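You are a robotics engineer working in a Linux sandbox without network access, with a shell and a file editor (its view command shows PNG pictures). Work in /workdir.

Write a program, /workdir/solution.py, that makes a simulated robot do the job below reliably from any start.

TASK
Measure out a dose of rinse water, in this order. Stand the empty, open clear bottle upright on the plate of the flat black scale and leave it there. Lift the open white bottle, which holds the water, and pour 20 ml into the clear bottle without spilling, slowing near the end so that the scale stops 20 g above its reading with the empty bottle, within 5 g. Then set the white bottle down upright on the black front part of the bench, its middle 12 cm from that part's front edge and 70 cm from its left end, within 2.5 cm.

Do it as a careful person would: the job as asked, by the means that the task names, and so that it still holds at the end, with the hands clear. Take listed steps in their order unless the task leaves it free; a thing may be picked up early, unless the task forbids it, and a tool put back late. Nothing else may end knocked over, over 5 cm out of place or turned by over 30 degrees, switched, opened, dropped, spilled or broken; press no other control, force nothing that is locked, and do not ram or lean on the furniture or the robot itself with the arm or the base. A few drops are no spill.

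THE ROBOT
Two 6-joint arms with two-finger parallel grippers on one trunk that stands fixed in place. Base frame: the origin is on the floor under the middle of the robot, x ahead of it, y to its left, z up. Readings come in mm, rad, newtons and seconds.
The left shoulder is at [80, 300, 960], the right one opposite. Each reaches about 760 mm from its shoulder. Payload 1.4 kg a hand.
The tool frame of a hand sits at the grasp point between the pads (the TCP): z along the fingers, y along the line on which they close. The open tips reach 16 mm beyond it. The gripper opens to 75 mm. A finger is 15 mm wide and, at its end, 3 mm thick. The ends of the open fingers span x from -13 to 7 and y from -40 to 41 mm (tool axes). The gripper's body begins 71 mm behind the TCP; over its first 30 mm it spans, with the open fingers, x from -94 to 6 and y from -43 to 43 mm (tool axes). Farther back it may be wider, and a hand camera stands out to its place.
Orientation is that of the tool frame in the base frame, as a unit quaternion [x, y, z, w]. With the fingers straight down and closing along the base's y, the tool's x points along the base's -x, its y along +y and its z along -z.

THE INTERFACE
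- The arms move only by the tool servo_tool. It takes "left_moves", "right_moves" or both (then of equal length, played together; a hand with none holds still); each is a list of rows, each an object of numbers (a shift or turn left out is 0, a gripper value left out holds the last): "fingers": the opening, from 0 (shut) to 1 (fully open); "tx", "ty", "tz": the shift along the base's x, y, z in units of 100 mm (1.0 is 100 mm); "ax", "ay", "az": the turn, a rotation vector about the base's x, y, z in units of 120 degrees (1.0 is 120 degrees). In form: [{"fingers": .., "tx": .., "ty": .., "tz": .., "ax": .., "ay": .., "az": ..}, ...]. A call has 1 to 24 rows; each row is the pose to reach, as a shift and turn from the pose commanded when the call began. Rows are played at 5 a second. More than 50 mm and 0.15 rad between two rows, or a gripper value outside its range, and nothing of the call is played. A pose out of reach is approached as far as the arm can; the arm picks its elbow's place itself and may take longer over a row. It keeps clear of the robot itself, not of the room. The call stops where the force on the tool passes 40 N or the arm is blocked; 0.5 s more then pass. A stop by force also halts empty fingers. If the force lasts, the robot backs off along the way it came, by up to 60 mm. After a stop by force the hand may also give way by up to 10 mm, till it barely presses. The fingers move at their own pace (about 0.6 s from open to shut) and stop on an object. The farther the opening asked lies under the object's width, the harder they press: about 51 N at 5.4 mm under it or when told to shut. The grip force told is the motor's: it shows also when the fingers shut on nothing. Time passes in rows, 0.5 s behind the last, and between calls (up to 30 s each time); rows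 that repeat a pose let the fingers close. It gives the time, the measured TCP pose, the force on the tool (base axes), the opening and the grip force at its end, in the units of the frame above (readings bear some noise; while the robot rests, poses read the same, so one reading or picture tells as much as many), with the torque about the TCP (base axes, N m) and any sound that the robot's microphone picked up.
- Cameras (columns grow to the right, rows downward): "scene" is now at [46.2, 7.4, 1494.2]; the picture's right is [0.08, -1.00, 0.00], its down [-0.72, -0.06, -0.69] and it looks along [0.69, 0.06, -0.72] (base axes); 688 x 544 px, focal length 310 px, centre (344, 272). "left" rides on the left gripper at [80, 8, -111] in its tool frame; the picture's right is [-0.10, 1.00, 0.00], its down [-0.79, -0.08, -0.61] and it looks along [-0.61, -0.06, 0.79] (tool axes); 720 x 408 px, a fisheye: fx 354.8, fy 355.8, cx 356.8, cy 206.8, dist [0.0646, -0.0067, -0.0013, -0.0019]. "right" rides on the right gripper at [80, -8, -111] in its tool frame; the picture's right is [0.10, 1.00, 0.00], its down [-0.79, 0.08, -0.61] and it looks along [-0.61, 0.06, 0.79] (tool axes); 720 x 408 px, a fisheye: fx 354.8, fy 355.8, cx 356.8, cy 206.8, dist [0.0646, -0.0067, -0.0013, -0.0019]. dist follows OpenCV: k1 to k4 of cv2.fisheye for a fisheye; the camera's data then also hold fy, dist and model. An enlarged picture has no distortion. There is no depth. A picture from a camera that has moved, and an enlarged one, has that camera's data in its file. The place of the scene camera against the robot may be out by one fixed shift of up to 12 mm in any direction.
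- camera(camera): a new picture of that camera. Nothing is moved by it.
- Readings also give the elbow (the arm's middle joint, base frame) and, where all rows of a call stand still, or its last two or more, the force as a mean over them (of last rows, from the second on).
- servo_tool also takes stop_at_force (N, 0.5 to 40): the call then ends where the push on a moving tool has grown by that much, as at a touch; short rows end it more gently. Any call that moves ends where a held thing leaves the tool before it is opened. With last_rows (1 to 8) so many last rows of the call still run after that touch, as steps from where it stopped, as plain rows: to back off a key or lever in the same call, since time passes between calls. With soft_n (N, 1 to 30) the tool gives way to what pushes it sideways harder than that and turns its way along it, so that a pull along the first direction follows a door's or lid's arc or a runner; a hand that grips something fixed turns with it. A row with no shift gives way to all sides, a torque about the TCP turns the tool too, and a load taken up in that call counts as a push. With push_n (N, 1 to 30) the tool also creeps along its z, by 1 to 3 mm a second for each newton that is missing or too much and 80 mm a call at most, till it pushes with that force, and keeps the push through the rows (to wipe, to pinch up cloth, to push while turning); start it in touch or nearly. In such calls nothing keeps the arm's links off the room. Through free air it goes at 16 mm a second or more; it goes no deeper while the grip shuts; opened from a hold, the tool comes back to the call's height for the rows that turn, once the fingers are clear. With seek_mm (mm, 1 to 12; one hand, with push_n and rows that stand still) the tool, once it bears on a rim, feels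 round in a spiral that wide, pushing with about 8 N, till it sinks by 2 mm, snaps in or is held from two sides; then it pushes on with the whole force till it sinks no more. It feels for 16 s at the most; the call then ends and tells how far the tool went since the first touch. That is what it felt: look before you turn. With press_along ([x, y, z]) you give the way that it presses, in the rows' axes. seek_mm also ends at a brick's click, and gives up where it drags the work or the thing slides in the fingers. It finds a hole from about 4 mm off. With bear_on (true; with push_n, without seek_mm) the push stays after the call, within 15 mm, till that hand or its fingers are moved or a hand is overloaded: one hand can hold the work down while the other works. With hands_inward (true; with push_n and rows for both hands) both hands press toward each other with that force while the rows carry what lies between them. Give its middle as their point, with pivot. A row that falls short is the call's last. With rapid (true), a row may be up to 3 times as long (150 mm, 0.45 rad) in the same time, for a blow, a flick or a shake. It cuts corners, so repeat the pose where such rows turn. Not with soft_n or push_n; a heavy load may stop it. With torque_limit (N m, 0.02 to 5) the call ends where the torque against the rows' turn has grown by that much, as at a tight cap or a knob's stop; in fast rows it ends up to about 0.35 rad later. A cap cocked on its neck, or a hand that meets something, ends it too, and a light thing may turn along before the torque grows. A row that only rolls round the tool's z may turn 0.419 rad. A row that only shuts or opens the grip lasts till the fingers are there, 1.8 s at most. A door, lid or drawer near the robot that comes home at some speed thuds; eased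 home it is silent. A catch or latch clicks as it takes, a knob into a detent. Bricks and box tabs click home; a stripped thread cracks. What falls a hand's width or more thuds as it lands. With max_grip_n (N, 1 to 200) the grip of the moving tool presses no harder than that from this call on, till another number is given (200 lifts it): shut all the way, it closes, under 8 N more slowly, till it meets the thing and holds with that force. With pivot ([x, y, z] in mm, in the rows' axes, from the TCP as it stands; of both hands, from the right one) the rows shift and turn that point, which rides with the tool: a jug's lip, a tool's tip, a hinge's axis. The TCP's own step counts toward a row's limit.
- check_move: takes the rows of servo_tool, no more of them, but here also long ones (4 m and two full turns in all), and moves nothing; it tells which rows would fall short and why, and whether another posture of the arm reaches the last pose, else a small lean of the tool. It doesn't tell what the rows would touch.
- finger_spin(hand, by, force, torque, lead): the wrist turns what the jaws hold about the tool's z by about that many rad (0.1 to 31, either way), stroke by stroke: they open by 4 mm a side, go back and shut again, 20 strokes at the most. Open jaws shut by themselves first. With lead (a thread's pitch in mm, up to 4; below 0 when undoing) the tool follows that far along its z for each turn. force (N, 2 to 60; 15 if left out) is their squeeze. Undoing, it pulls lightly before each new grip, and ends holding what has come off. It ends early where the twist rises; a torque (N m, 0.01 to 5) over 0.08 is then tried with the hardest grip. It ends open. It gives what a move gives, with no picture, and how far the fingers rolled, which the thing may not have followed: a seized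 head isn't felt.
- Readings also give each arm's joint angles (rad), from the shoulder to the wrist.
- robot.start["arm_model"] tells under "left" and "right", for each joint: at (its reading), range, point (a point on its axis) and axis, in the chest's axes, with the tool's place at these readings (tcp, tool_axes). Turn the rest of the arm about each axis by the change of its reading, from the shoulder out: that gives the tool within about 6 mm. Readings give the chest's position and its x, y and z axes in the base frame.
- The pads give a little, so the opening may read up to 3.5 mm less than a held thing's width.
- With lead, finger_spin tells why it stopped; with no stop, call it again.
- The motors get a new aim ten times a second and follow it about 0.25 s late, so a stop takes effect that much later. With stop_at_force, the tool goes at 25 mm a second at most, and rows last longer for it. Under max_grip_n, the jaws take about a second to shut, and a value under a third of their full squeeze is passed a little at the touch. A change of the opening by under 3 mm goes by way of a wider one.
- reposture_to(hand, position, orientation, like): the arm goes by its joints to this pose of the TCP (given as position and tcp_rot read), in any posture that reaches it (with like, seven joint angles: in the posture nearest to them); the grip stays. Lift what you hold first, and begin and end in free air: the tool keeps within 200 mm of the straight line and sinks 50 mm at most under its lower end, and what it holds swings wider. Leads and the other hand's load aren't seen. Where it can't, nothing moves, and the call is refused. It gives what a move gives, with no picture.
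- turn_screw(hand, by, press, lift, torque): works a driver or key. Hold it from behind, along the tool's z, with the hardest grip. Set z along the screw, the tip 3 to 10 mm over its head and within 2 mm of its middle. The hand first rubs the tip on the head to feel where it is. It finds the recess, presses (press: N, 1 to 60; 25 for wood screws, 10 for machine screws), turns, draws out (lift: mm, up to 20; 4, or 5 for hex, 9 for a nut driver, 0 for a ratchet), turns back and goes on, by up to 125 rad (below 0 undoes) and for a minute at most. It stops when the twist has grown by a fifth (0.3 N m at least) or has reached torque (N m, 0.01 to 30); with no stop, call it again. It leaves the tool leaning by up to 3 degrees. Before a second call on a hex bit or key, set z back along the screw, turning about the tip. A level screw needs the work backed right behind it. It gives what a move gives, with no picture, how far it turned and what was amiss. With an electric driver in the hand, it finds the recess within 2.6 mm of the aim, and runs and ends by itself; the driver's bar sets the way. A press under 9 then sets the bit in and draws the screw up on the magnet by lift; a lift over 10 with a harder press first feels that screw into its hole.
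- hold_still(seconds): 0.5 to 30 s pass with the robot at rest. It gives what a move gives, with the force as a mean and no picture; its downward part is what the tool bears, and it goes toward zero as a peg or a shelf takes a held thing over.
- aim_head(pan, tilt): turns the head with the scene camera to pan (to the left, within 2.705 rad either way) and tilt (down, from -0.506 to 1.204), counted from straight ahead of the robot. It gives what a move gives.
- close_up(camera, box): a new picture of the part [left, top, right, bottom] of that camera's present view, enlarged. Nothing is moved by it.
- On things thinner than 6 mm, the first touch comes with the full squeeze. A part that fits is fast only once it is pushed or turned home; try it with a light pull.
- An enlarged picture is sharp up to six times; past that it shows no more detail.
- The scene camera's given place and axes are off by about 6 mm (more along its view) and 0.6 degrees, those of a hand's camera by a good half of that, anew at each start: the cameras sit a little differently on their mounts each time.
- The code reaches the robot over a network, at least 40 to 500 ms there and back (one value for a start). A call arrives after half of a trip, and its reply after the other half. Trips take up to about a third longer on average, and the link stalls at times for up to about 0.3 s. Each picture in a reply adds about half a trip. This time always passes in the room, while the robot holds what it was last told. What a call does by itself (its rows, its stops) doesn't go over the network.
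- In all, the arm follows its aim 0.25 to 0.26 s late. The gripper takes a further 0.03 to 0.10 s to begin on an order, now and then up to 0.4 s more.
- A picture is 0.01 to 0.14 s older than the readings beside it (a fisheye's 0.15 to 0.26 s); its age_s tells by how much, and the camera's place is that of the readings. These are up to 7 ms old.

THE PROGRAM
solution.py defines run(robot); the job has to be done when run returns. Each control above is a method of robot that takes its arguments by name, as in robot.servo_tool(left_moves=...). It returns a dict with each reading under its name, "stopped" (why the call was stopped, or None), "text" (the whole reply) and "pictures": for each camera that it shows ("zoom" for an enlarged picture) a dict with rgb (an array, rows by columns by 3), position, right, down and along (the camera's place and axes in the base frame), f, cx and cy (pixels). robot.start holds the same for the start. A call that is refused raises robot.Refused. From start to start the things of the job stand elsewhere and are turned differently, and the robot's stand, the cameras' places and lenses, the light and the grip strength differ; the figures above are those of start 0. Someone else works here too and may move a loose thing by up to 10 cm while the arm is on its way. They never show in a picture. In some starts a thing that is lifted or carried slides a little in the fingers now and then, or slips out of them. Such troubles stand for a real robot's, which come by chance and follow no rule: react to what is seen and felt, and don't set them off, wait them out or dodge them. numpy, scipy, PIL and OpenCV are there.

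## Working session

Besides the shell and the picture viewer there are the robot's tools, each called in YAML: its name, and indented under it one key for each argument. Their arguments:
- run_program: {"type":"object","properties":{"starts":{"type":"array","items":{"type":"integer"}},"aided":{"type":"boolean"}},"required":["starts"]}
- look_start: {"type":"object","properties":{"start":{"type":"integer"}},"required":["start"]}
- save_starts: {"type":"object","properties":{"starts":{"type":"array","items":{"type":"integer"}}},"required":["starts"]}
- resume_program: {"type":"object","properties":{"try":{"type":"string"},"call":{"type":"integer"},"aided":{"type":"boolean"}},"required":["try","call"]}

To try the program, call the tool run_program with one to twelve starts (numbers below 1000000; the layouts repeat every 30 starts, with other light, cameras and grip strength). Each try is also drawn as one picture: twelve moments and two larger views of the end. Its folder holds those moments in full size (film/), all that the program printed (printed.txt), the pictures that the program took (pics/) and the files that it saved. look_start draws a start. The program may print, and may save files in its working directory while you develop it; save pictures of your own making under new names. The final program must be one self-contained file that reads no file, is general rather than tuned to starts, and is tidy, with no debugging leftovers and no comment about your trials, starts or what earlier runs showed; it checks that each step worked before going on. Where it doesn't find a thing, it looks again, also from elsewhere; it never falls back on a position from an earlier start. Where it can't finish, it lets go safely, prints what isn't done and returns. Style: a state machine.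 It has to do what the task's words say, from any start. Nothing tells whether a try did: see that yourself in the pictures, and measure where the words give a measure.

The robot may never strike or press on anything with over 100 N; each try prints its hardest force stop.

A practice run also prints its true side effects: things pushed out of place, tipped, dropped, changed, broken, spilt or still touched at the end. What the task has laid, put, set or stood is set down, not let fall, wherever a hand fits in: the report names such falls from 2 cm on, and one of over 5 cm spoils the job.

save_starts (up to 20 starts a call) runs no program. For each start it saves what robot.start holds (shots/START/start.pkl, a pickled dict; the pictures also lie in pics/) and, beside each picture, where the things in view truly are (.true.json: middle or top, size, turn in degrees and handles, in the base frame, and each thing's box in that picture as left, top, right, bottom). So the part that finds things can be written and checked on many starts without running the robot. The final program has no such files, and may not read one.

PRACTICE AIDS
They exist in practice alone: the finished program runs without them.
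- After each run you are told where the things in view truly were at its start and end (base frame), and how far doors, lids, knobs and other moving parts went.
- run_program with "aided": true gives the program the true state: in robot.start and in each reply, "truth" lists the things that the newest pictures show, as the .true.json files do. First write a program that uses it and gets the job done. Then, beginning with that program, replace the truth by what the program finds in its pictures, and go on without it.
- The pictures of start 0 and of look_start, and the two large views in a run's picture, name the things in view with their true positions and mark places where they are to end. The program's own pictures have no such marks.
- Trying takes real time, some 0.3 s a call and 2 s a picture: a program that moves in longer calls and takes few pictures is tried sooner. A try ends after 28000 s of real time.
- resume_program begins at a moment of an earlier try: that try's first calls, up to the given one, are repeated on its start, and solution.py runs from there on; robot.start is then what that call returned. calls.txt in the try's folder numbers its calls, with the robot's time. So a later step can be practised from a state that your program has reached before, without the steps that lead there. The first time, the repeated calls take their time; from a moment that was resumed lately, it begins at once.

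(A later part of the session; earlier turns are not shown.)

View /workdir/v/a.png

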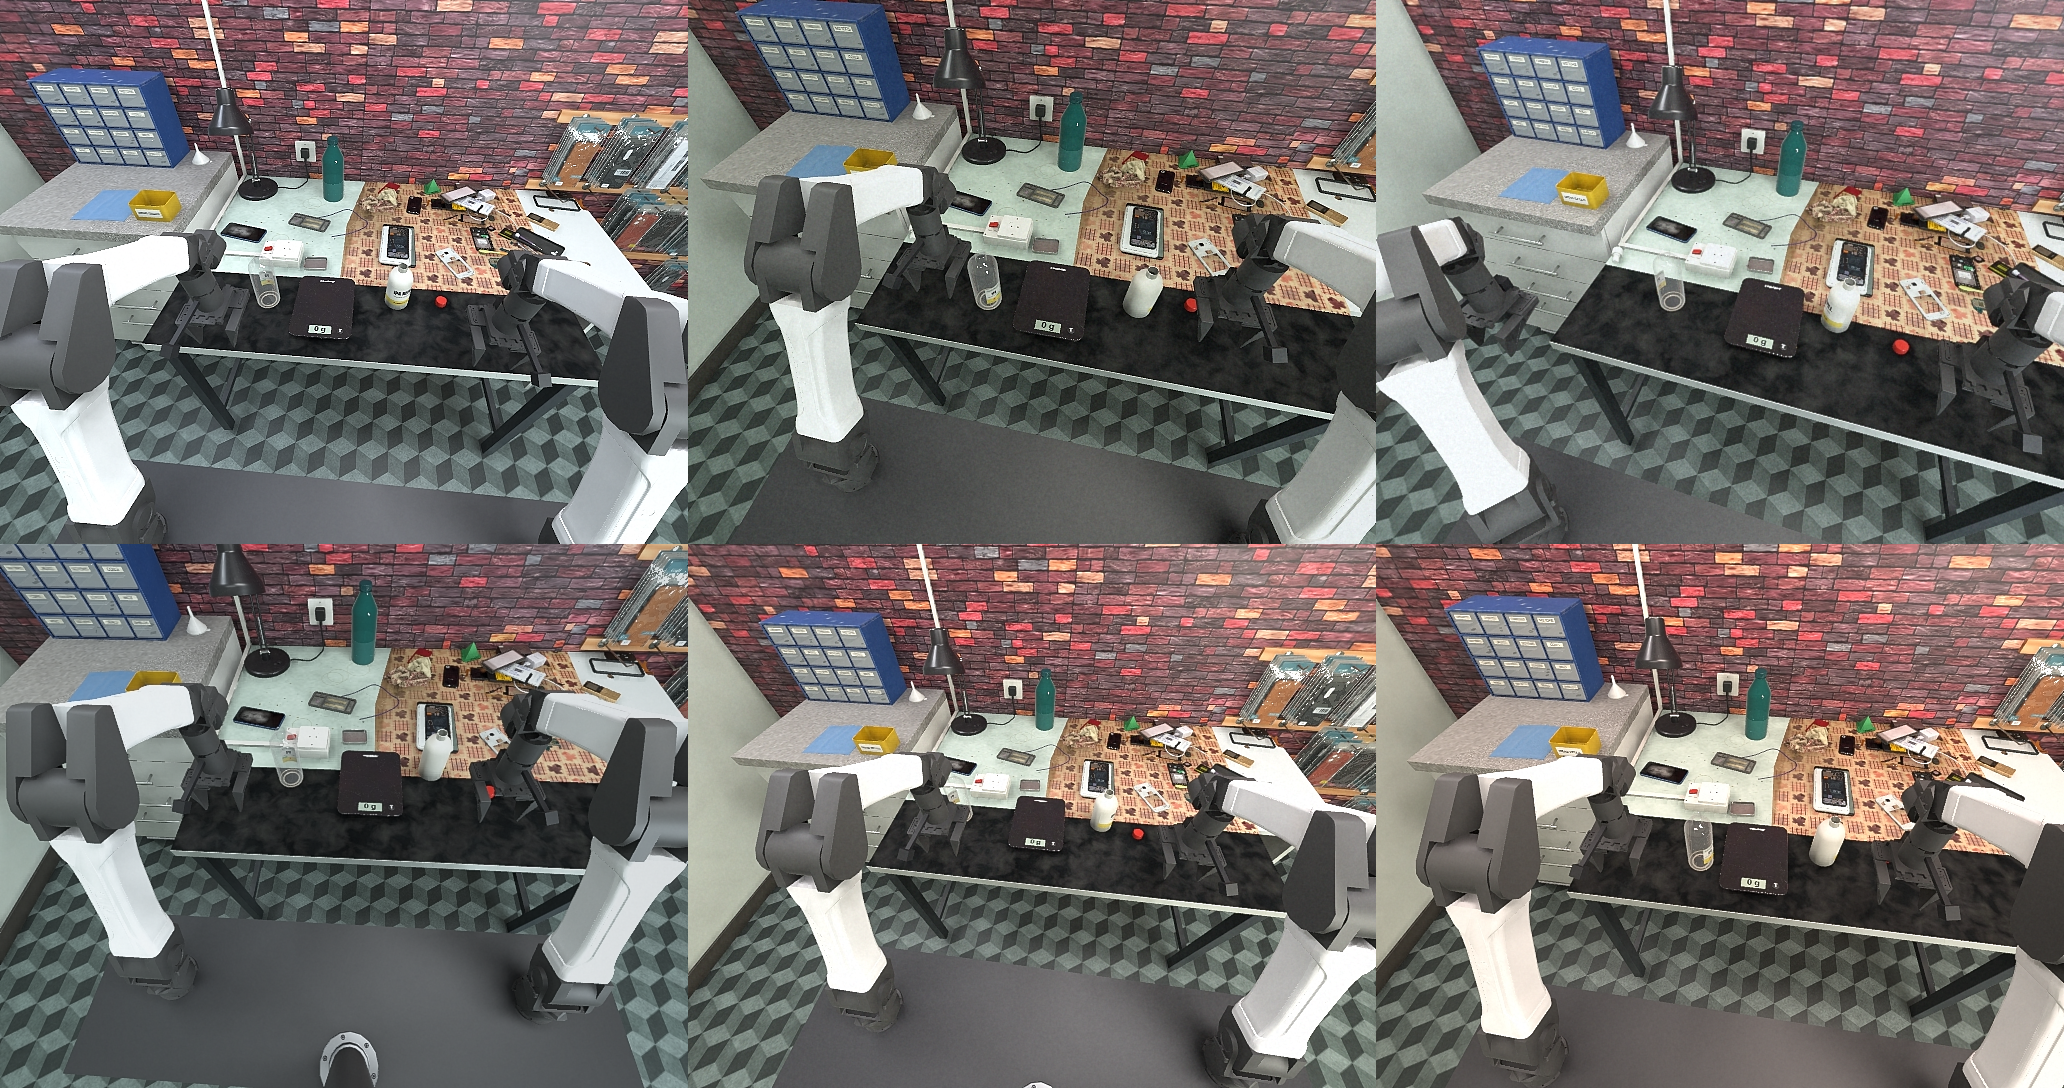

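View /workdir/v/b.png

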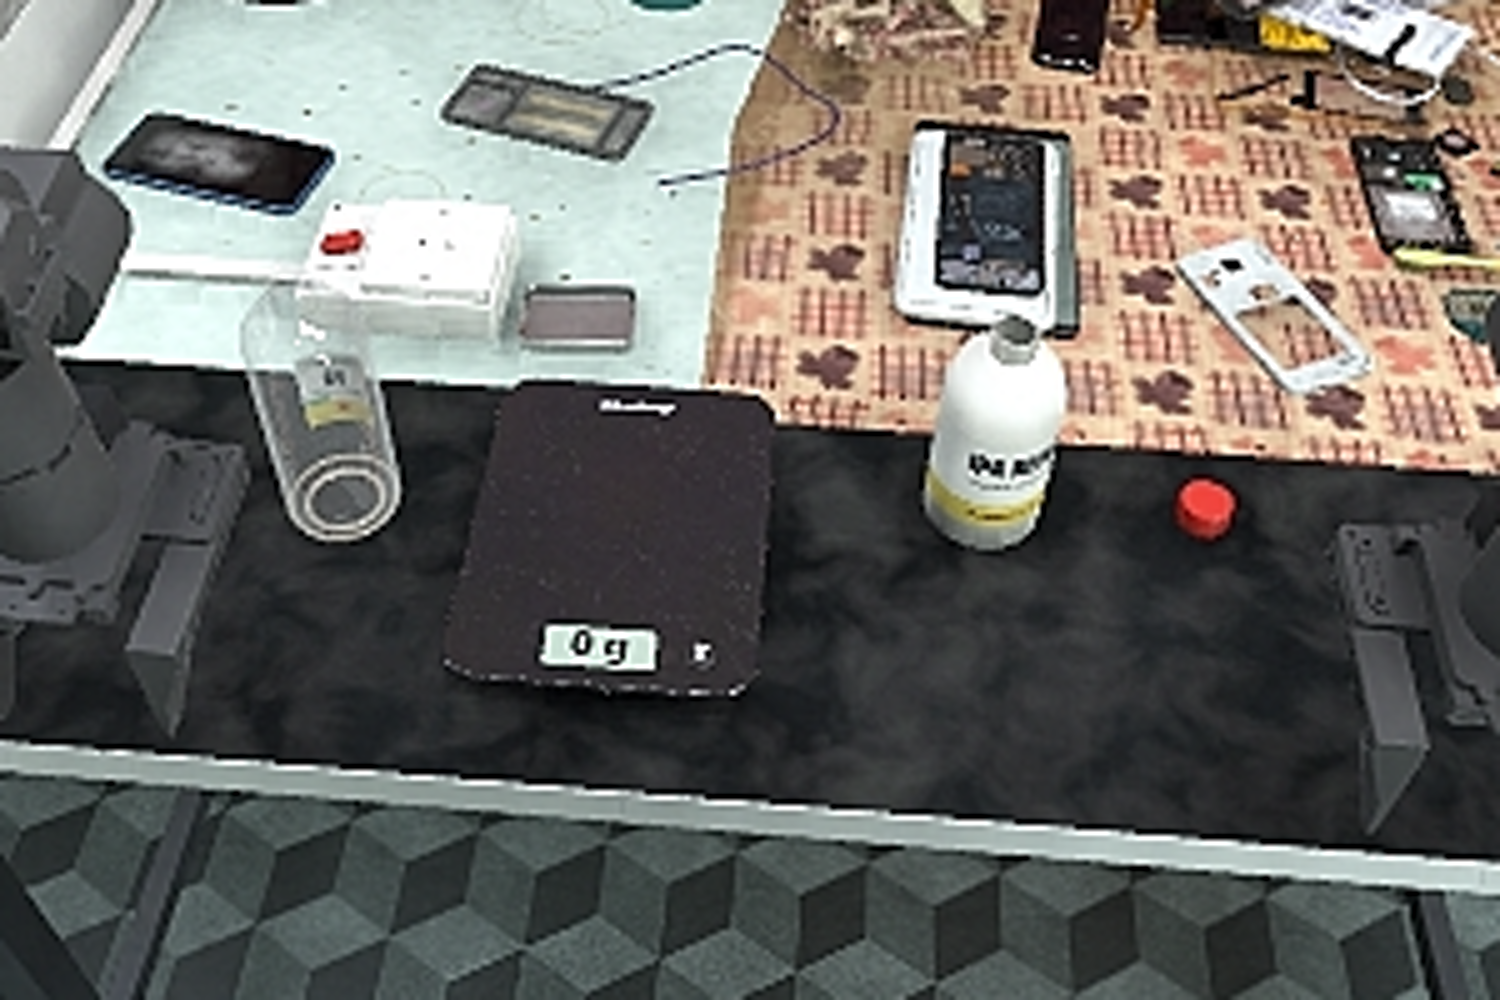

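```bash
cd /workdir; cat > solution.py <<'E'
import numpy as np, time, pickle
from scipy.spatial.transform import Rotation as Rot

def show(r):
    print({k:(v if k not in('pictures','truth','arm_model') else (list(v.keys()) if k!='truth' else len(v))) for k,v in r.items()})

def proj(p,X):
    d=np.array(X)-p['position']
    return p['cx']+p['f']*(d@p['right'])/(d@p['along']),p['cy']+p['f']*(d@p['down'])/(d@p['along'])

def run(robot):
    s=robot.start
    print(s['truth'])
    T={t['name']:t for t in (s['truth'] if isinstance(s['truth'],list) else s['truth']['things'])}
    p=s['pictures']['scene']
    for n in ['clear spray bottle','alcohol refill bottle','parcel scale']:
        u,v=proj(p,T[n]['centre'])
        r=robot.close_up(camera='scene',box=[int(u-57),int(v-45),int(u+57),int(v+45)])
        z=r['pictures']['zoom']
        print({k:(v if k!='rgb' else v.shape) for k,v in z.items()})
    show(r)
    r=robot.close_up(camera='scene',box=[300,300,340,330])
    z=r['pictures']['zoom']
    print({k:(v if k!='rgb' else v.shape) for k,v in z.items()})
    rows=[dict(tz=0.1*i,tx=-0.05*i,ay=-70/120*i/12) for i in range(1,13)]
    r=robot.servo_tool(left_moves=rows,right_moves=rows)
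    show(r)
    r=robot.check_move(left_moves=[dict(tx=6.0)])
    show(r)
    r=robot.camera(camera='left')
    show(r)
    r=robot.camera(camera='right')
    r=robot.camera(camera='scene')
    r=robot.close_up(camera='left',box=[260,100,460,300])
    z=r['pictures']['zoom']
    print({k:(v if k!='rgb' else v.shape) for k,v in z.items()})
    r=robot.hold_still(seconds=1)
    show(r)
    r=robot.aim_head(pan=0,tilt=0.9)
    show(r)
E
```

```text
(no output)
```

run_program:
  starts: [0]
  aided: true

```text
start 0: the program ran to its end; ended at 8 s after 12 calls; force stops 0; side effects: none; picture: runs/003_start0/film.png
truly, at the start (base frame, mm): clear spray bottle middle [614.0, 260.0, 850.0], turned 114.0 degrees; parcel scale pan top [618.0, 93.0, 778.0], turned -90.0 degrees; alcohol refill bottle middle [645.0, -118.0, 835.0], turned 24.0 degrees; repair bench top [890.0, -40.0, 760.0], turned -90.0 degrees; red refill cap middle [650.0, -250.0, 768.0], turned -90.0 degrees; parcel scale tare button middle [514.0, 38.0, 779.0], slid to -0.0 (shut 0.0, open 2.0); parcel scale middle [600.0, 93.0, 769.0], turned -90.0 degrees; red socket switch middle [800.0, 303.0, 798.0], turned to -12.0 degrees (shut -12.0, open 12.0); spray button middle [726.0, 528.0, 776.0], slid to -0.0 (shut 0.0, open 5.0); steel screw tray middle [775.0, 143.0, 766.0], turned -86.0 degrees; white spray head middle [827.0, 559.0, 776.0], turned -73.0 degrees
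truly, at the end (base frame, mm): clear spray bottle middle [614.0, 260.0, 850.0], turned 114.0 degrees; parcel scale pan top [618.0, 93.0, 778.0], turned -90.0 degrees; alcohol refill bottle middle [645.0, -118.0, 835.0], turned 24.0 degrees; repair bench top [890.0, -40.0, 760.0], turned -90.0 degrees; red refill cap middle [650.0, -250.0, 768.0], turned -90.0 degrees; parcel scale tare button middle [514.0, 38.0, 779.0], slid to -0.0 (shut 0.0, open 2.0); parcel scale middle [600.0, 93.0, 769.0], turned -90.0 degrees
truly, parts that move: parcel scale tare button slides from 0 (shut) to 2 (open) mm: -0 at the start, -0 to -0 on the way, -0 at the end; red socket switch turns from -12 (shut) to 12 (open) degrees: -12 at the start, -12 to -12 on the way, -12 at the end; spray button slides from 0 (shut) to 5 (open) mm: -0 at the start, -0 to -0 on the way, -0 at the end
 0.822, 0.003, 0.569], 'left_contact_force': [1.2, -0.2, 0.9], 'left_mean force': [1.2, -0.84, 1.43], 'left_torque': [-0.03, -0.02, 0.03], 'left_gripper_width': 75.0, 'left_grasp_force': 0.0, 'left_joint angles': [-0.017, -0.901, 0.0, 2.655, 0.176, 1.562, -0.005], 'left_elbow': [-127.1, 297.0, 1124.1], 'right_position': [335.9, -299.3, 1004.6], 'right_tcp_rot': [-0.003, 0.82, 0.001, 0.572], 'right_contact_force': [1.8, 0.0, 1.7], 'right_mean force': [1.14, -0.06, 1.7], 'right_torque': [-0.02, 0.03, 0.01], 'right_gripper_width': 75.0, 'right_grasp_force': 0.0, 'right_joint angles': [0.002, -0.899, 0.0, 2.691, 0.131, 1.567, -0.003], 'right_elbow': [-127.0, -300.0, 1123.9], 'chest position': [-0.1, -0.1, 960.0], 'chest axes': [[1.0, 0.0, 0.0], [0.0, 1.0, 0.0], [0.0, 0.0, 1.0]], 'head pan, tilt': [0.08, 0.81], 'truth': 7, 'pictures': []}
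{'stopped': None, 'text': 'clock: 8.1\nleft_position: [334.3, 303.6, 1012.3]\nleft_tcp_rot: [-0.003, 0.822, 0.003, 0.569]\nleft_contact_force: [1.7, -1.6, 2.0]\nleft_torque: [-0.01, -0.01, 0.04]\nleft_gripper_width: 75.0\nleft_grasp_force: 0.1\nleft_joint angles: [-0.017, -0.901, 0.0, 2.655, 0.176, 1.562, -0.005]\nleft_elbow: [-127.1, 297.0, 1124.1]\nright_position: [335.9, -299.3, 1004.6]\nright_tcp_rot: [-0.003, 0.82, 0.001, 0.572]\nright_contact_force: [2.0, 0.2, 1.9]\nright_torque: [-0.02, 0.05, -0.01]\nright_gripper_width: 75.0\nright_grasp_force: 0.0\nright_joint angles: [0.002, -0.899, 0.0, 2.691, 0.131, 1.567, -0.003]\nright_elbow: [-127.0, -300.0, 1123.9]\nchest position: [-0.1, -0.1, 960.0]\nchest axes: [[1.0, 0.0, 0.0], [0.0, 1.0, 0.0], [0.0, 0.0, 1.0]]\nhead pan, tilt: [0.0, 0.901]', 'clock': 8.1, 'left_position': [334.3, 303.6, 1012.3], 'left_tcp_rot': [-0.003, 0.822, 0.003, 0.569], 'left_contact_force': [1.7, -1.6, 2.0], 'left_torque': [-0.01, -0.01, 0.04], 'left_gripper_width': 75.0, 'left_grasp_force': 0.1, 'left_joint angles': [-0.017, -0.901, 0.0, 2.655, 0.176, 1.562, -0.005], 'left_elbow': [-127.1, 297.0, 1124.1], 'right_position': [335.9, -299.3, 1004.6], 'right_tcp_rot': [-0.003, 0.82, 0.001, 0.572], 'right_contact_force': [2.0, 0.2, 1.9], 'right_torque': [-0.02, 0.05, -0.01], 'right_gripper_width': 75.0, 'right_grasp_force': 0.0, 'right_joint angles': [0.002, -0.899, 0.0, 2.691, 0.131, 1.567, -0.003], 'right_elbow': [-127.0, -300.0, 1123.9], 'chest position': [-0.1, -0.1, 960.0], 'chest axes': [[1.0, 0.0, 0.0], [0.0, 1.0, 0.0], [0.0, 0.0, 1.0]], 'head pan, tilt': [0.0, 0.901], 'truth': 7, 'pictures': []}
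```

```bash
cd /workdir; ls -R runs/003_start0; cat runs/003_start0/calls.txt; cut -c1-1500 runs/003_start0/printed.txt | sed -n 2,12p
```

```text
runs/003_start0:
calls.txt
film
film.png
pics
printed.txt
solution.py

runs/003_start0/film:
00_0s.png
01_0s.png
02_0s.png
03_5s.png
04_5s.png
05_5s.png
06_5s.png
07_5s.png
08_5s.png
09_8s.png
10_8s.png
11_8s.png

runs/003_start0/pics:
000_left.json
000_left.png
000_right.json
000_right.png
000_scene.json
000_scene.png
001_zoom.json
001_zoom.png
002_zoom.json
002_zoom.png
003_zoom.json
003_zoom.png
004_zoom.json
004_zoom.png
007_left.json
007_left.png
008_right.json
008_right.png
009_scene.json
009_scene.png
010_zoom.json
010_zoom.png
1 0.1 s close_up
2 0.4 s close_up
3 0.7 s close_up
4 0.9 s close_up
5 4.0 s servo_tool
6 4.2 s check_move
7 4.4 s camera
8 4.6 s camera
9 4.8 s camera
10 5.1 s close_up
11 6.9 s hold_still
12 8.1 s aim_head
{'position': array([  46.2,    7.4, 1494.2]), 'right': array([ 0.0801, -0.9968,  0.    ]), 'down': array([-0.7216, -0.058 , -0.6899]), 'along': array([ 0.6877,  0.0552, -0.7239]), 'f': 1874.1, 'cx': 790.6, 'cy': 229.8, 'age_s': 0.044, 'rgb': (544, 688, 3)}
{'position': array([  46.2,    7.4, 1494.2]), 'right': array([ 0.0801, -0.9968,  0.    ]), 'down': array([-0.7216, -0.058 , -0.6899]), 'along': array([ 0.6877,  0.0552, -0.7239]), 'f': 1874.1, 'cx': -18.1, 'cy': 211.6, 'age_s': 0.027, 'rgb': (544, 688, 3)}
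{'position': array([  46.2,    7.4, 1494.2]), 'right': array([ 0.0801, -0.9968,  0.    ]), 'down': array([-0.7216, -0.058 , -0.6899]), 'along': array([ 0.6877,  0.0552, -0.7239]), 'f': 1874.1, 'cx': 428.5, 'cy': 78.9, 'age_s': 0.031, 'rgb': (544, 688, 3)}
{'stopped': None, 'text': '6.04 times; it has an f, cx and cy of its own', '6.04 times; it has an f, cx and cy of its own': '', 'truth': 11, 'pictures': ['zoom']}
{'position': array([  46.2,    7.4, 1494.2]), 'right': array([ 0.0801, -0.9968,  0.    ]), 'down': array([-0.7216, -0.058 , -0.6899]), 'along': array([ 0.6877,  0.0552, -0.7239]), 'f': 4968.6, 'cx': 728.0, 'cy': -416.0, 'age_s': 0.028, 'rgb': (544, 688, 3)}
{'stopped': None, 'text': "clock: 4.0\nleft_position: [334.3, 303.6, 1012.7]\nleft_tcp_rot: [-0.003, 0.822, 0.003, 0.569]\nleft_contact_force: [2.1, -1.0, 3.4]\nleft_torque: [-0.04, 0.0, 0.07]\nleft_gripper_width: 75.0\nleft_grasp_force: 0.1\nleft_joint angles: [-0.017, -0.901, 0.0, 2.655, 0.176, 1.562, -0.005]\nleft_elbow: [-127.1, 297.0, 1124.1]\nright_position: [336.0, -299.3, 1004.8]\nright_tcp_rot: [-0.003, 0.82, 0.001, 0.572]\nright_contact_force: [1.7, -0.3, 3.2]\nright_torque: [-0.02, 0.08, -0.01]\nright_gripper_width: 75.0\nright_grasp_force: 0.1\nright_joint angles: [0.002, -0.899, 0.0, 2.69, 0.131, 1.567, -0.002]\nright_elbow: [-126.1, -299.8, 1124.0]\nleft joints allow a turn about the tool's z of: [2.094, -2.094]\nright joints allow a turn about the tool's z of: [2.094, -2.094]\nchest position: [-0.1, -0.1, 960.0]\nchest axes: [[1.0, 0.0, 0.0], [0.0, 1.0, 0.0], [0.0, 0.0, 1.0]]\nhead pan, tilt: [0.08, 0.81]", 'clock': 4.0, 'left_position': [334.3, 303.6, 1012.7], 'left_tcp_rot': [-0.003, 0.822, 0.003, 0.569], 'left_contact_force': [2.1, -1.0, 3.4], 'left_torque': [-0.04, 0.0, 0.07], 'left_gripper_width':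 75.0, 'left_grasp_force': 0.1, 'left_joint angles': [-0.017, -0.901, 0.0, 2.655, 0.176, 1.562, -0.005], 'left_elbow': [-127.1, 297.0, 1124.1], 'right_position': [336.0, -299.3, 1004.8], 'right_tcp_rot': [-0.003, 0.82, 0.001, 0.572], 'right_contact_force': [1.7, -0.3, 3.2], 'right_torque': [-0.02, 0.08, -0.01], 'right_gripper_width': 75.0, 'right_grasp_force': 0.1
{'stopped': None, 'text': 'left hand would fall short: row 1 (row 1: the arm is stretched; short by 159.0 mm and 0.0 rad; no clear posture reaches the last pose from here)', 'left hand would fall short': 'row 1 (row 1: the arm is stretched; short by 159.0 mm and 0.0 rad; no clear posture reaches the last pose from here)', 'truth': 7, 'pictures': []}
{'stopped': None, 'text': 'taken', 'taken': '', 'truth': 7, 'pictures': ['left']}
{'position': array([202.3, 310.9, 975.7]), 'right': array([0.0251, 0.9953, 0.0934]), 'down': array([-0.2943, -0.0819,  0.9522]), 'along': array([ 0.9554, -0.0514,  0.2909]), 'f': 1219.1, 'cx': 347.9, 'cy': 385.2, 'age_s': 0.199, 'rgb': (720, 720, 3)}
{'stopped': None, 'text': 'clock: 6.9\nleft_position: [334.3, 303.5, 1012.4]\nleft_tcp_rot: [-0.003, 0.822, 0.003, 0.569]\nleft_contact_force: [1.2, -0.2, 0.9]\nleft_mean force: [1.2, -0.84, 1.43]\nleft_torque: [-0.03, -0.02, 0.03]\nleft_gripper_width: 75.0\nleft_grasp_force: 0.0\nleft_joint angles: [-0.017, -0.901, 0.0, 2.655, 0.176, 1.562, -0.005]\nleft_elbow: [-127.1, 297.0, 1124.1]\nright_position: [335.9, -299.3, 1004.6]\nright_tcp_rot: [-0.003, 0.82, 0.001, 0.572]\nright_contact_force: [1.8, 0.0, 1.7]\nright_mean force: [1.14, -0.06, 1.7]\nright_torque: [-0.02, 0.03, 0.01]\nright_gripper_width: 75.0\nright_grasp_force: 0.0\nright_joint angles: [0.002, -0.899, 0.0, 2.691, 0.131, 1.567, -0.003]\nright_elbow: [-127.0, -300.0, 1123.9]\nchest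 position: [-0.1, -0.1, 960.0]\nchest axes: [[1.0, 0.0, 0.0], [0.0, 1.0, 0.0], [0.0, 0.0, 1.0]]\nhead pan, tilt: [0.08, 0.81]', 'clock': 6.9, 'left_position': [334.3, 303.5, 1012.4], 'left_tcp_rot': [-0.003, 0.822, 0.003, 0.569], 'left_contact_force': [1.2, -0.2, 0.9], 'left_mean force': [1.2, -0.84, 1.43], 'left_torque': [-0.03, -0.02, 0.03], 'left_gripper_width': 75.0, 'left_grasp_force': 0.0, 'left_joint angles': [-0.017, -0.901, 0.0, 2.655, 0.176, 1.562, -0.005], 'left_elbow': [-127.1, 297.0, 1124.1], 'right_position': [335.9, -299.3, 1004.6], 'right_tcp_rot': [-0.003, 0.82, 0.001, 0.572], 'right_contact_force': [1.8, 0.0, 1.7], 'right_mean force': [1.14, -0.06, 1.7], 'right_torque': [-0.02, 0.03, 0.01], 'right_gripper_width': 75.0, 
{'stopped': None, 'text': 'clock: 8.1\nleft_position: [334.3, 303.6, 1012.3]\nleft_tcp_rot: [-0.003, 0.822, 0.003, 0.569]\nleft_contact_force: [1.7, -1.6, 2.0]\nleft_torque: [-0.01, -0.01, 0.04]\nleft_gripper_width: 75.0\nleft_grasp_force: 0.1\nleft_joint angles: [-0.017, -0.901, 0.0, 2.655, 0.176, 1.562, -0.005]\nleft_elbow: [-127.1, 297.0, 1124.1]\nright_position: [335.9, -299.3, 1004.6]\nright_tcp_rot: [-0.003, 0.82, 0.001, 0.572]\nright_contact_force: [2.0, 0.2, 1.9]\nright_torque: [-0.02, 0.05, -0.01]\nright_gripper_width: 75.0\nright_grasp_force: 0.0\nright_joint angles: [0.002, -0.899, 0.0, 2.691, 0.131, 1.567, -0.003]\nright_elbow: [-127.0, -300.0, 1123.9]\nchest position: [-0.1, -0.1, 960.0]\nchest axes: [[1.0, 0.0, 0.0], [0.0, 1.0, 0.0], [0.0, 0.0, 1.0]]\nhead pan, tilt: [0.0, 0.901]', 'clock': 8.1, 'left_position': [334.3, 303.6, 1012.3], 'left_tcp_rot': [-0.003, 0.822, 0.003, 0.569], 'left_contact_force': [1.7, -1.6, 2.0], 'left_torque': [-0.01, -0.01, 0.04], 'left_gripper_width': 75.0, 'left_grasp_force': 0.1, 'left_joint angles':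 [-0.017, -0.901, 0.0, 2.655, 0.176, 1.562, -0.005], 'left_elbow': [-127.1, 297.0, 1124.1], 'right_position': [335.9, -299.3, 1004.6], 'right_tcp_rot': [-0.003, 0.82, 0.001, 0.572], 'right_contact_force': [2.0, 0.2, 1.9], 'right_torque': [-0.02, 0.05, -0.01], 'right_gripper_width': 75.0, 'right_grasp_force': 0.0, 'right_joint angles': [0.002, -0.899, 0.0, 2.691, 0.131, 1.567, -0.003], 'right_elbow': [-127.0, -300.0, 1123.9], 'chest posit
```

View /workdir/runs/003_start0/film.png

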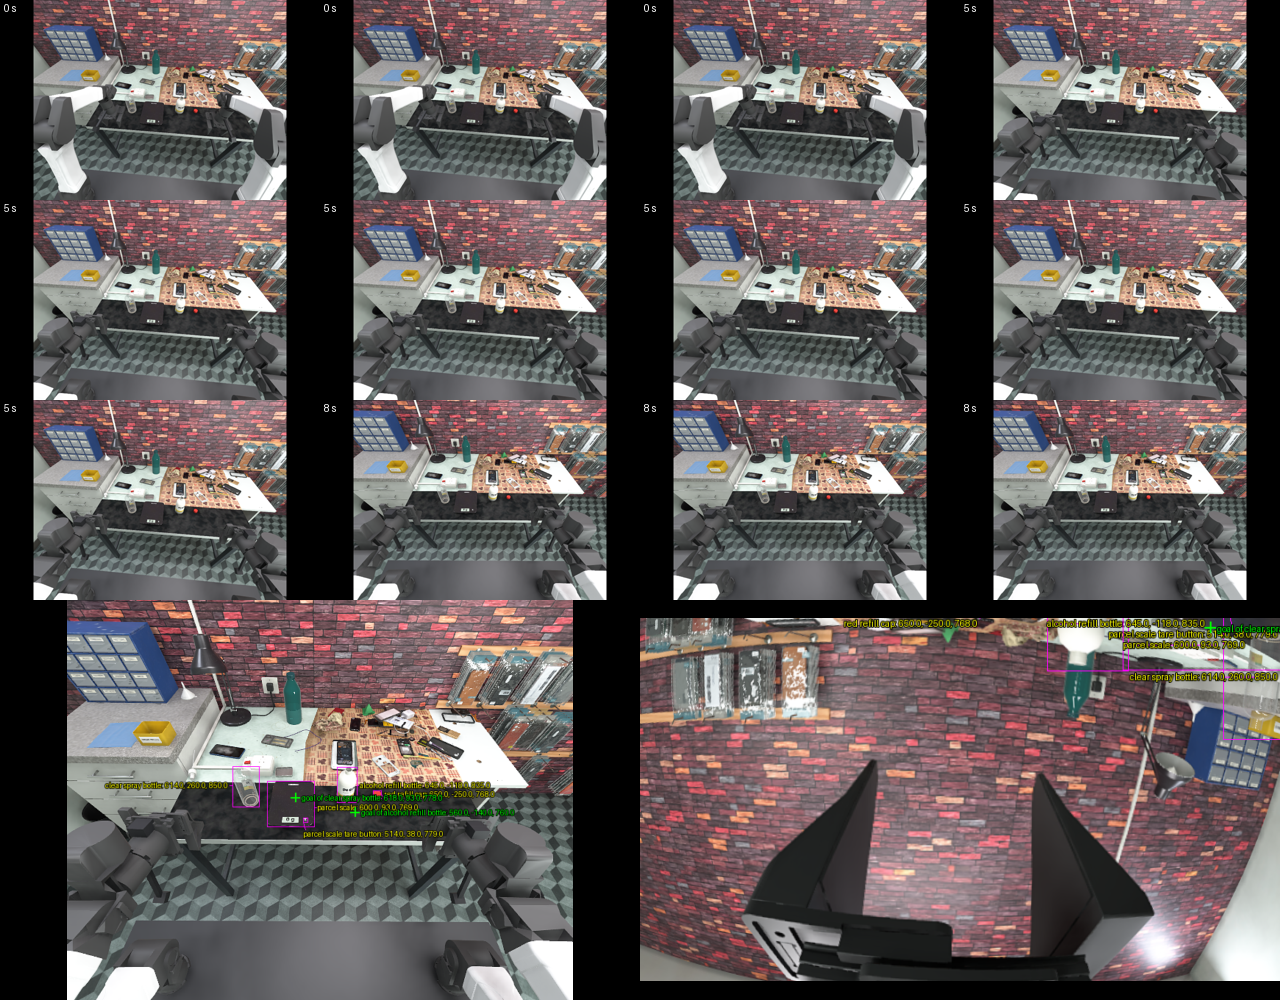

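```bash
cd /workdir; python3 -c "
import cv2,numpy as np
ims=[cv2.imread(f'runs/003_start0/pics/00{i}_zoom.png') for i in (1,2,3)]
cv2.imwrite('v/a.png',np.hstack(ims))
"
```

```text
(no output)
```

View /workdir/v/a.png

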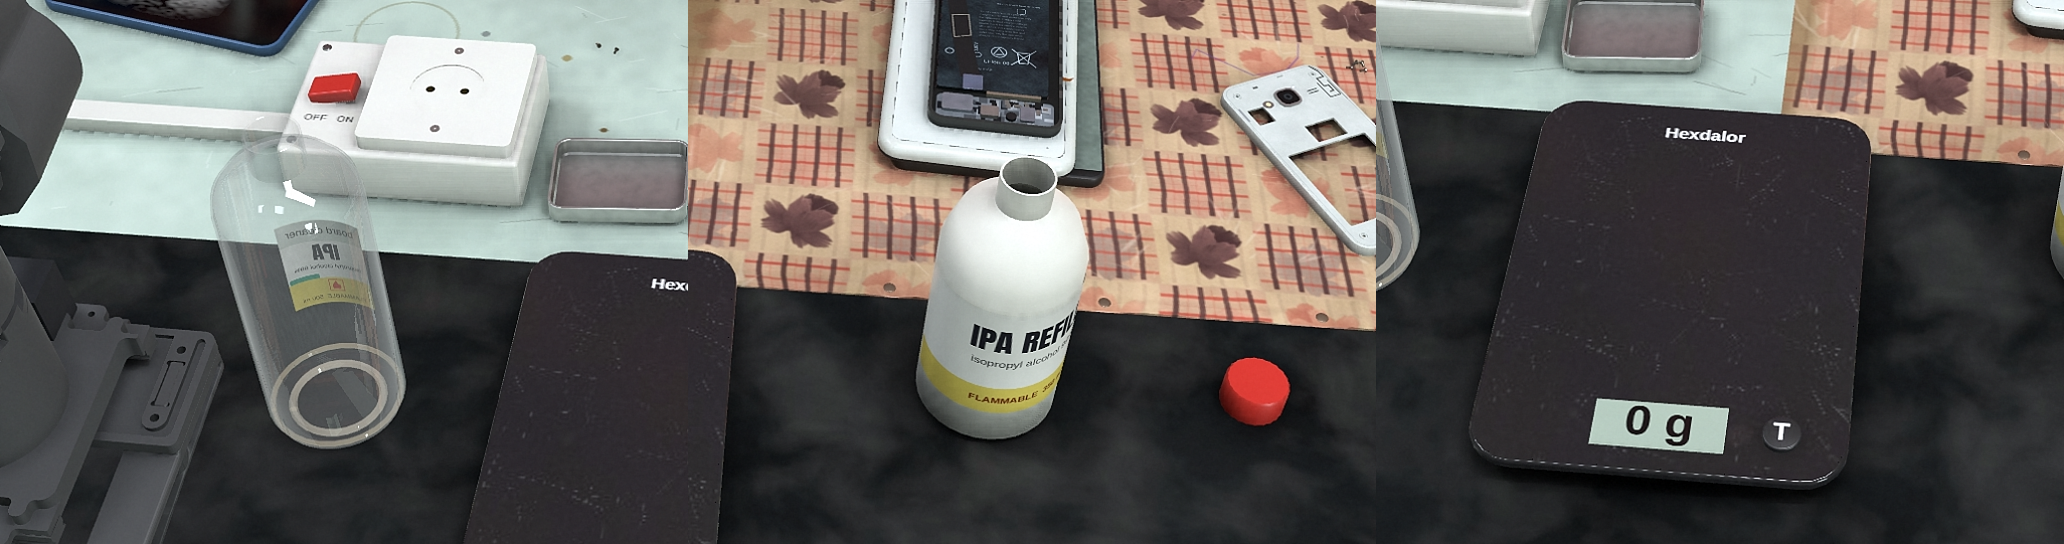

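```bash
cd /workdir; mkdir -p dev; cat > dev/kin.py <<'E'
import numpy as np, pickle
from scipy.spatial.transform import Rotation as Rot
from scipy.optimize import least_squares
S=pickle.load(open('/workdir/shots/0/start.pkl','rb'))
AM=S['arm_model']
IDX=[0,1,3,4,5,6]
def fk(hand,q,pts=False,AM=AM):
    m=AM[hand]; R=np.eye(3); t=np.zeros(3); P=[]
    for i,a in zip(IDX,q):
        p=np.array(m['point'][i]); ax=np.array(m['axis'][i]); ax=ax/np.linalg.norm(ax)
        P.append(R@p+t+[0,0,960])
        Ri=Rot.from_rotvec(ax*(a-m['at'][i])).as_matrix()
        t=t+R@(p-Ri@p); R=R@Ri
    pos=R@np.array(m['tcp'])+t+[0,0,960]; T=R@np.array(m['tool_axes']).T
    return (pos,T,np.array(P)) if pts else (pos,T)
def ik(hand,pos,T,q0=None):
    m=AM[hand]; rg=np.array([m['range'][i] for i in IDX])
    if q0 is None: q0=np.array([0,0.3,1.9,0.1,1.57,0])
    def f(q):
        p,R=fk(hand,q); return np.r_[p-pos,200*Rot.from_matrix(R@T.T).as_rotvec()]
    r=least_squares(f,np.clip(q0,rg[:,0]+1e-3,rg[:,1]-1e-3),bounds=(rg[:,0],rg[:,1]))
    return r.x,np.linalg.norm(r.fun)
def tool(a,p,th=0):
    a,p,th=np.radians([a,p,th])
    z=np.array([np.cos(a)*np.cos(p),np.sin(a)*np.cos(p),-np.sin(p)]); y=np.array([-np.sin(a),np.cos(a),0]); x=np.cross(y,z)
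    return Rot.from_rotvec(-th*np.array([np.cos(a),np.sin(a),0])).as_matrix()@np.c_[x,y,z]
if __name__=='__main__':
    np.set_printoptions(precision=2,suppress=True,linewidth=200)
    for pan in [(518,3),(518,96),(669,70),(618,-1),(584,-30)]:
        for a in [30,45,60,75,90]:
            out=[]
            for th in [40,70,100]:
                T=tool(a,20,th); up=T@tool(a,20).T@np.array([0,0,1.])
                pos=np.array([*pan,959+20])-70*up
                q,e=ik('right',pos,T)
                out.append(f'{np.degrees(q).round(0)} {e:.0f}')
            print(pan,a,*out)
E
python3 dev/kin.py
```

```text
(518, 3) 30 [ 37.  30. 116. -39. 110. -36.] 0 [ 38.  33. 117. -53. 117. -68.] 0 [  39.   38.  118.  -70.  118. -101.] 0
(518, 3) 45 [ 32.  29. 117. -41.  90. -42.] 0 [ 33.  32. 119. -54.  97. -70.] 0 [  33.   37.  120.  -70.   98. -100.] 0
(518, 3) 60 [ 27.  31. 114. -39.  71. -47.] 0 [ 28.  33. 117. -53.  77. -73.] 0 [ 28.  38. 118. -69.  78. -99.] 0
(518, 3) 75 [ 23.  34. 107. -32.  53. -54.] 0 [ 24.  36. 111. -49.  58. -75.] 0 [ 24.  41. 112. -67.  59. -97.] 0
(518, 3) 90 [ 20.  39.  96. -19.  36. -63.] 0 [ 21.  41. 102. -42.  40. -79.] 0 [ 21.  45. 103. -64.  40. -95.] 0
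(518, 96) 30 [ 46.  40.  97. -30. 118. -33.] 0 [ 47.  43.  98. -43. 126. -66.] 0 [  47.   48.   99.  -60.  127. -102.] 0
(518, 96) 45 [ 42.  39. 100. -33. 100. -39.] 0 [ 43.  41. 102. -46. 107. -69.] 0 [  43.   45.  102.  -62.  108. -100.] 0
(518, 96) 60 [ 37.  40.  99. -33.  81. -44.] 0 [ 38.  42. 102. -46.  87. -71.] 0 [ 38.  45. 102. -61.  88. -99.] 0
(518, 96) 75 [ 33.  42.  93. -28.  62. -50.] 0 [ 34.  44.  97. -44.  68. -74.] 0 [ 34.  48.  98. -59.  69. -98.] 0
(518, 96) 90 [ 30.  47.  83. -18.  45. -57.] 0 [ 31.  48.  89. -38.  50. -77.] 0 [ 31.  52.  90. -56.  50. -97.] 0
(669, 70) 30 [ 33.  63.  54. -11. 106. -37.] 0 [ 34.  65.  56. -24. 113. -68.] 0 [  34.   68.   58.  -39.  114. -101.] 0
(669, 70) 45 [ 30.  63.  55. -12.  88. -42.] 0 [ 31.  64.  59. -26.  94. -71.] 0 [  31.   66.   60.  -40.   95. -100.] 0
(669, 70) 60 [ 26.  67.  47.  -7.  70. -47.] 0 [ 27.  66.  53. -23.  76. -73.] 0 [ 27.  69.  55. -37.  77. -99.] 0
(669, 70) 75 [ 23.  83.  14.  12.  53. -53.] 1 [ 24.  74.  37. -13.  58. -75.] 0 [ 24.  76.  40. -30.  59. -97.] 0
(669, 70) 90 [ 22.  84.  14.  11.  40. -58.] 26 [ 22.  86.  14.  -2.  43. -78.] 16 [ 22.  89.  14. -17.  43. -96.] 13
(618, -1) 30 [ 30.  44.  91. -29. 102. -38.] 0 [ 31.  46.  92. -42. 109. -69.] 0 [  31.   50.   93.  -57.  111. -101.] 0
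(618, -1) 45 [ 25.  44.  90. -29.  84. -43.] 0 [ 26.  46.  93. -42.  90. -71.] 0 [ 27.  50.  93. -57.  91. -99.] 0
(618, -1) 60 [ 21.  47.  85. -25.  66. -49.] 0 [ 22.  48.  89. -40.  71. -73.] 0 [ 22.  52.  90. -55.  72. -98.] 0
(618, -1) 75 [ 18.  52.  74. -16.  48. -56.] 0 [ 19.  53.  80. -34.  53. -76.] 0 [ 19.  56.  81. -51.  54. -97.] 0
(618, -1) 90 [ 16.  61.  55.   3.  33. -67.] 0 [ 17.  59.  66. -24.  36. -80.] 0 [ 17.  63.  68. -46.  36. -95.] 0
(584, -30) 30 [ 29.  36. 105. -36. 101. -39.] 0 [ 30.  39. 107. -48. 109. -69.] 0 [  30.   43.  107.  -64.  110. -101.] 0
(584, -30) 45 [ 24.  37. 104. -35.  82. -44.] 0 [ 25.  39. 107. -49.  89. -71.] 0 [ 25.  43. 107. -64.  90. -99.] 0
(584, -30) 60 [ 20.  39.  99. -31.  64. -49.] 0 [ 21.  41. 103. -47.  70. -74.] 0 [ 21.  45. 104. -62.  70. -98.] 0
(584, -30) 75 [ 16.  43.  90. -22.  47. -57.] 0 [ 17.  45.  95. -41.  51. -77.] 0 [ 17.  49.  96. -59.  52. -97.] 0
(584, -30) 90 [ 14.  50.  75.  -4.  31. -69.] 0 [ 15.  50.  83. -31.  34. -81.] 0 [ 15.  54.  85. -56.  34. -94.] 0
```

```bash
cd /workdir; cat > dev/lib0.py <<'E'
import numpy as np, time, pickle
from scipy.spatial.transform import Rotation as Rot
np.set_printoptions(precision=1,suppress=True,linewidth=200)
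UP=np.array([0,0,1.])
def tool(a,p,th=0):
    a,p,th=np.radians([a,p,th])
    z=np.array([np.cos(a)*np.cos(p),np.sin(a)*np.cos(p),-np.sin(p)]); y=np.array([-np.sin(a),np.cos(a),0]); x=np.cross(y,z)
    return Rot.from_rotvec(-th*np.array([np.cos(a),np.sin(a),0])).as_matrix()@np.c_[x,y,z]
def hd(a): return np.array([np.cos(np.radians(a)),np.sin(np.radians(a)),0])
def proj(p,X):
    d=np.array(X,float)-p['position']; x,y,z=d@p['right'],d@p['down'],d@p['along']
    if p.get('model')=='fisheye':
        r=np.hypot(x,y); th=np.arctan2(r,z); k=p['dist']; td=th*(1+k[0]*th**2+k[1]*th**4+k[2]*th**6+k[3]*th**8)
        return p['cx']+p['f']*td*x/r,p['cy']+p['fy']*td*y/r
    return p['cx']+p['f']*x/z,p['cy']+p['f']*y/z
class B:
    def __init__(s,robot):
        s.r=robot; s.st=dict(robot.start); s.T={}; s.pics={}; s.up(robot.start); s.n=0
        s.cmd={h:s.pose(h) for h in('left','right')}
    def up(s,r):
        s.st.update(r); s.pics.update(r.get('pictures',{}))
        for t in r.get('truth',[]): s.T[t['name']]=t
        return r
    def call(s,name,**k):
        s.n+=1; return s.up(getattr(s.r,name)(**k))
    def pose(s,h): return np.array(s.st[h+'_position']),Rot.from_quat(s.st[h+'_tcp_rot']).as_matrix()
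    def move(s,h,p=None,R=None,v=25,w=0.1,fingers=None,rel='cmd',hold=0,tag='',**k):
        p0,R0=s.cmd[h] if rel=='cmd' else s.pose(h)
        p=p0 if p is None else np.array(p,float); R=R0 if R is None else R
        d=p-p0; rv=Rot.from_matrix(R@R0.T).as_rotvec()
        n=int(max(1,np.ceil(np.linalg.norm(d)/v*1.3),np.ceil(np.linalg.norm(rv)/w*1.3)))
        t=np.arange(1,n+1)/n; u=t-0.3*np.sin(2*np.pi*t)/(2*np.pi); u=np.r_[u,np.ones(hold)]
        done=0
        for i in range(0,len(u),24):
            rows=[]
            for x in u[i:i+24]:
                e=(x-done)*d/100; a=(x-done)*rv/np.radians(120)
                row=dict(tx=e[0],ty=e[1],tz=e[2],ax=a[0],ay=a[1],az=a[2]); row={k_:float(v_) for k_,v_ in row.items()}
                if fingers is not None: row['fingers']=fingers
                rows.append(row)
            r=s.call('servo_tool',**{h+'_moves':rows},**k); done=u[i:i+24][-1]
            if r['stopped']: break
        c=s.cmd[h]; s.cmd[h]=(c[0]+d,Rot.from_rotvec(rv).as_matrix()@c[1])
        if r['stopped']: s.cmd[h]=s.pose(h)
        q,Q=s.pose(h)
        print(s.n,tag,h,f"t={r['clock']}",'pos',q,'err',q-p,'rot',np.degrees(Rot.from_matrix(Q@R.T).as_rotvec()),'vs cmd',q-s.cmd[h][0],'F',r[h+'_contact_force'],'w',r[h+'_gripper_width'],r[h+'_grasp_force'],r['stopped'] or '',[ (k_,v_) for k_,v_ in r.items() if k_ not in s.r.start and 'joints allow' not in k_ and 'mean force' not in k_] or '')
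        return r
    def cam(s,c): return s.call('camera',camera=c)['pictures'][c]
    def zoom(s,c,X,w,h=None):
        p=s.pics[c]; u,v=proj(p,X); h=h or w*0.79
        return s.call('close_up',camera=c,box=[int(u-w/2),int(v-h/2),int(u+w/2),int(v+h/2)])['pictures']['zoom']
    def tr(s,n):
        t=s.T[n]; print('   truth',n,t.get('centre'),t.get('yaw'),t.get('tilt'),t.get('foot_top_z'),{k:v for k,v in t.items() if k not in('name','centre','yaw','tilt','foot_top_z','size','box')} or '')
CL,WH,PAN='clear spray bottle','alcohol refill bottle','parcel scale pan'
E
cat > dev/e1.py <<'E'
def run(robot):
    b=B(robot)
    c=np.array(b.T[CL]['centre']); w=np.array(b.T[WH]['centre']); pan=np.array(b.T[PAN]['top'])
    b.move('left',[330,330,1000],tool(0,35),v=40,w=.14)
    b.move('right',[330,-330,1000],tool(0,20),v=40,w=.14)
    b.cam('scene')
    a=np.degrees(np.arctan2(c[1]-300,c[0]-60)); g=np.array([c[0],c[1],760+110])
    b.move('left',g-130*hd(a),tool(a,35))
    b.move('left',g-130*hd(a),tool(a,35),rel='m')
    b.cam('left'); b.zoom('left',c,400,400)
    b.move('left',g-60*hd(a),tool(a,35),rel='m')
    b.cam('left'); b.zoom('left',c+[0,0,40],400,400)
    for d in [(0,2,0),(0,2,0),(0,-2,0),(0,-2,0),(0,0,2),(0,0,2),(0,0,-2),(0,0,-2),(2,0,0),(2,0,0),(-2,0,0),(-2,0,0)]:
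        b.move('left',b.cmd['left'][0]+d)
    a=np.degrees(np.arctan2(w[1]+300,w[0]-60)); g=np.array([w[0],w[1],760+80])
    b.move('right',g-130*hd(a)+[0,0,20],tool(a,20))
    b.move('right',g-130*hd(a),tool(a,20),rel='m')
    b.cam('right'); b.zoom('right',w,400,400)
    b.move('right',g-60*hd(a),tool(a,20),rel='m')
    b.cam('right'); b.cam('scene'); b.zoom('scene',g-100*hd(a),130)
    b.tr(CL); b.tr(WH)
E
cat dev/lib0.py dev/e1.py > solution.py
```

```text
(no output)
```

run_program:
  starts: [0]
  aided: true

```text
start 0: the program crashed; ended at 10 s after 7 calls; force stops 0; side effects: none; picture: runs/004_start0/film.png
truly, at the start (base frame, mm): clear spray bottle middle [614.0, 260.0, 850.0], turned 114.0 degrees; parcel scale pan top [618.0, 93.0, 778.0], turned -90.0 degrees; alcohol refill bottle middle [645.0, -118.0, 835.0], turned 24.0 degrees; repair bench top [890.0, -40.0, 760.0], turned -90.0 degrees; red refill cap middle [650.0, -250.0, 768.0], turned -90.0 degrees; parcel scale tare button middle [514.0, 38.0, 779.0], slid to -0.0 (shut 0.0, open 2.0); parcel scale middle [600.0, 93.0, 769.0], turned -90.0 degrees; red socket switch middle [800.0, 303.0, 798.0], turned to -12.0 degrees (shut -12.0, open 12.0); spray button middle [726.0, 528.0, 776.0], slid to -0.0 (shut 0.0, open 5.0); steel screw tray middle [775.0, 143.0, 766.0], turned -86.0 degrees; white spray head middle [827.0, 559.0, 776.0], turned -73.0 degrees
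truly, at the end (base frame, mm): clear spray bottle middle [614.0, 260.0, 850.0], turned 114.0 degrees; parcel scale pan top [618.0, 93.0, 778.0], turned -90.0 degrees; alcohol refill bottle middle [645.0, -118.0, 835.0], turned 24.0 degrees; repair bench top [890.0, -40.0, 760.0], turned -90.0 degrees; parcel scale middle [600.0, 93.0, 769.0], turned -90.0 degrees; parcel scale tare button middle [514.0, 38.0, 779.0], slid to -0.0 (shut 0.0, open 2.0); red socket switch middle [800.0, 303.0, 798.0], turned to -12.0 degrees (shut -12.0, open 12.0); steel screw tray middle [775.0, 143.0, 766.0], turned -86.0 degrees; spray button middle [726.0, 528.0, 776.0], slid to -0.0 (shut 0.0, open 5.0); white spray head middle [827.0, 559.0, 776.0], turned -73.0 degrees; red refill cap middle [650.0, -250.0, 768.0], turned -90.0 degrees
truly, parts that move: parcel scale tare button slides from 0 (shut) to 2 (open) mm: -0 at the start, -0 to -0 on the way, -0 at the end; red socket switch turns from -12 (shut) to 12 (open) degrees: -12 at the start, -12 to -12 on the way, -12 at the end; spray button slides from 0 (shut) to 5 (open) mm: -0 at the start, -0 to -0 on the way, -0 at the end
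1  left t=2.7 pos [ 330.5  330.1 1001.2] err [0.5 0.1 1.2] rot [0.  0.1 0.2] vs cmd [0.5 0.1 1.2] F [0.3, 1.6, -0.4] w 75.0 0.1  
2  right t=5.7 pos [ 330.5 -329.3 1001.2] err [0.5 0.7 1.2] rot [-0.2 -0.  -0.5] vs cmd [0.5 0.7 1.2] F [0.5, 1.1, 2.0] w 75.0 0.0  
4  left t=9.0 pos [480.2 271.2 868.8] err [-4.1  1.8 -1.2] rot [0.1 0.6 0.2] vs cmd [-4.1  1.8 -1.2] F [-3.5, 0.0, -0.6] w 75.0 0.1  
5  left t=9.9 pos [485.  269.1 869.7] err [ 0.7 -0.3 -0.3] rot [ 0.1 -0.1  0. ] vs cmd [-3.5  1.6 -1.5] F [-3.2, 1.3, 1.0] w 75.0 0.1  
Traceback (most recent call last):
  File "solution.py", line 64, in run
    b.cam('left'); b.zoom('left',c,400,400)
                   ~~~~~~^^^^^^^^^^^^^^^^^^
  File "solution.py", line 51, in zoom
    return s.call('close_up',camera=c,box=[int(u-w/2),int(v-h/2),int(u+w/2),int(v+h/2)])['pictures']['zoom']
           ~~~~~~^^^^^^^^^^^^^^^^^^^^^^^^^^^^^^^^^^^^^^^^^^^^^^^^^^^^^^^^^^^^^^^^^^^^^^^
  File "solution.py", line 25, in call
    s.n+=1; return s.up(getattr(s.r,name)(**k))
                        ~~~~~~~~~~~~~~~~~^^^^^
Refused: -32 is not a number from 0 to 408
```

```bash
cd /workdir; python3 - <<'E'
s=open('dev/lib0.py').read()
s=s.replace("""        return s.call('close_up'""","""        H,W=p['rgb'].shape[:2]; u=min(max(u,w/2),W-w/2); v=min(max(v,h/2),H-h/2)
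        return s.call('close_up'""")
open('dev/lib0.py','w').write(s)
E
cat dev/lib0.py dev/e1.py > solution.py
```

```text
(no output)
```

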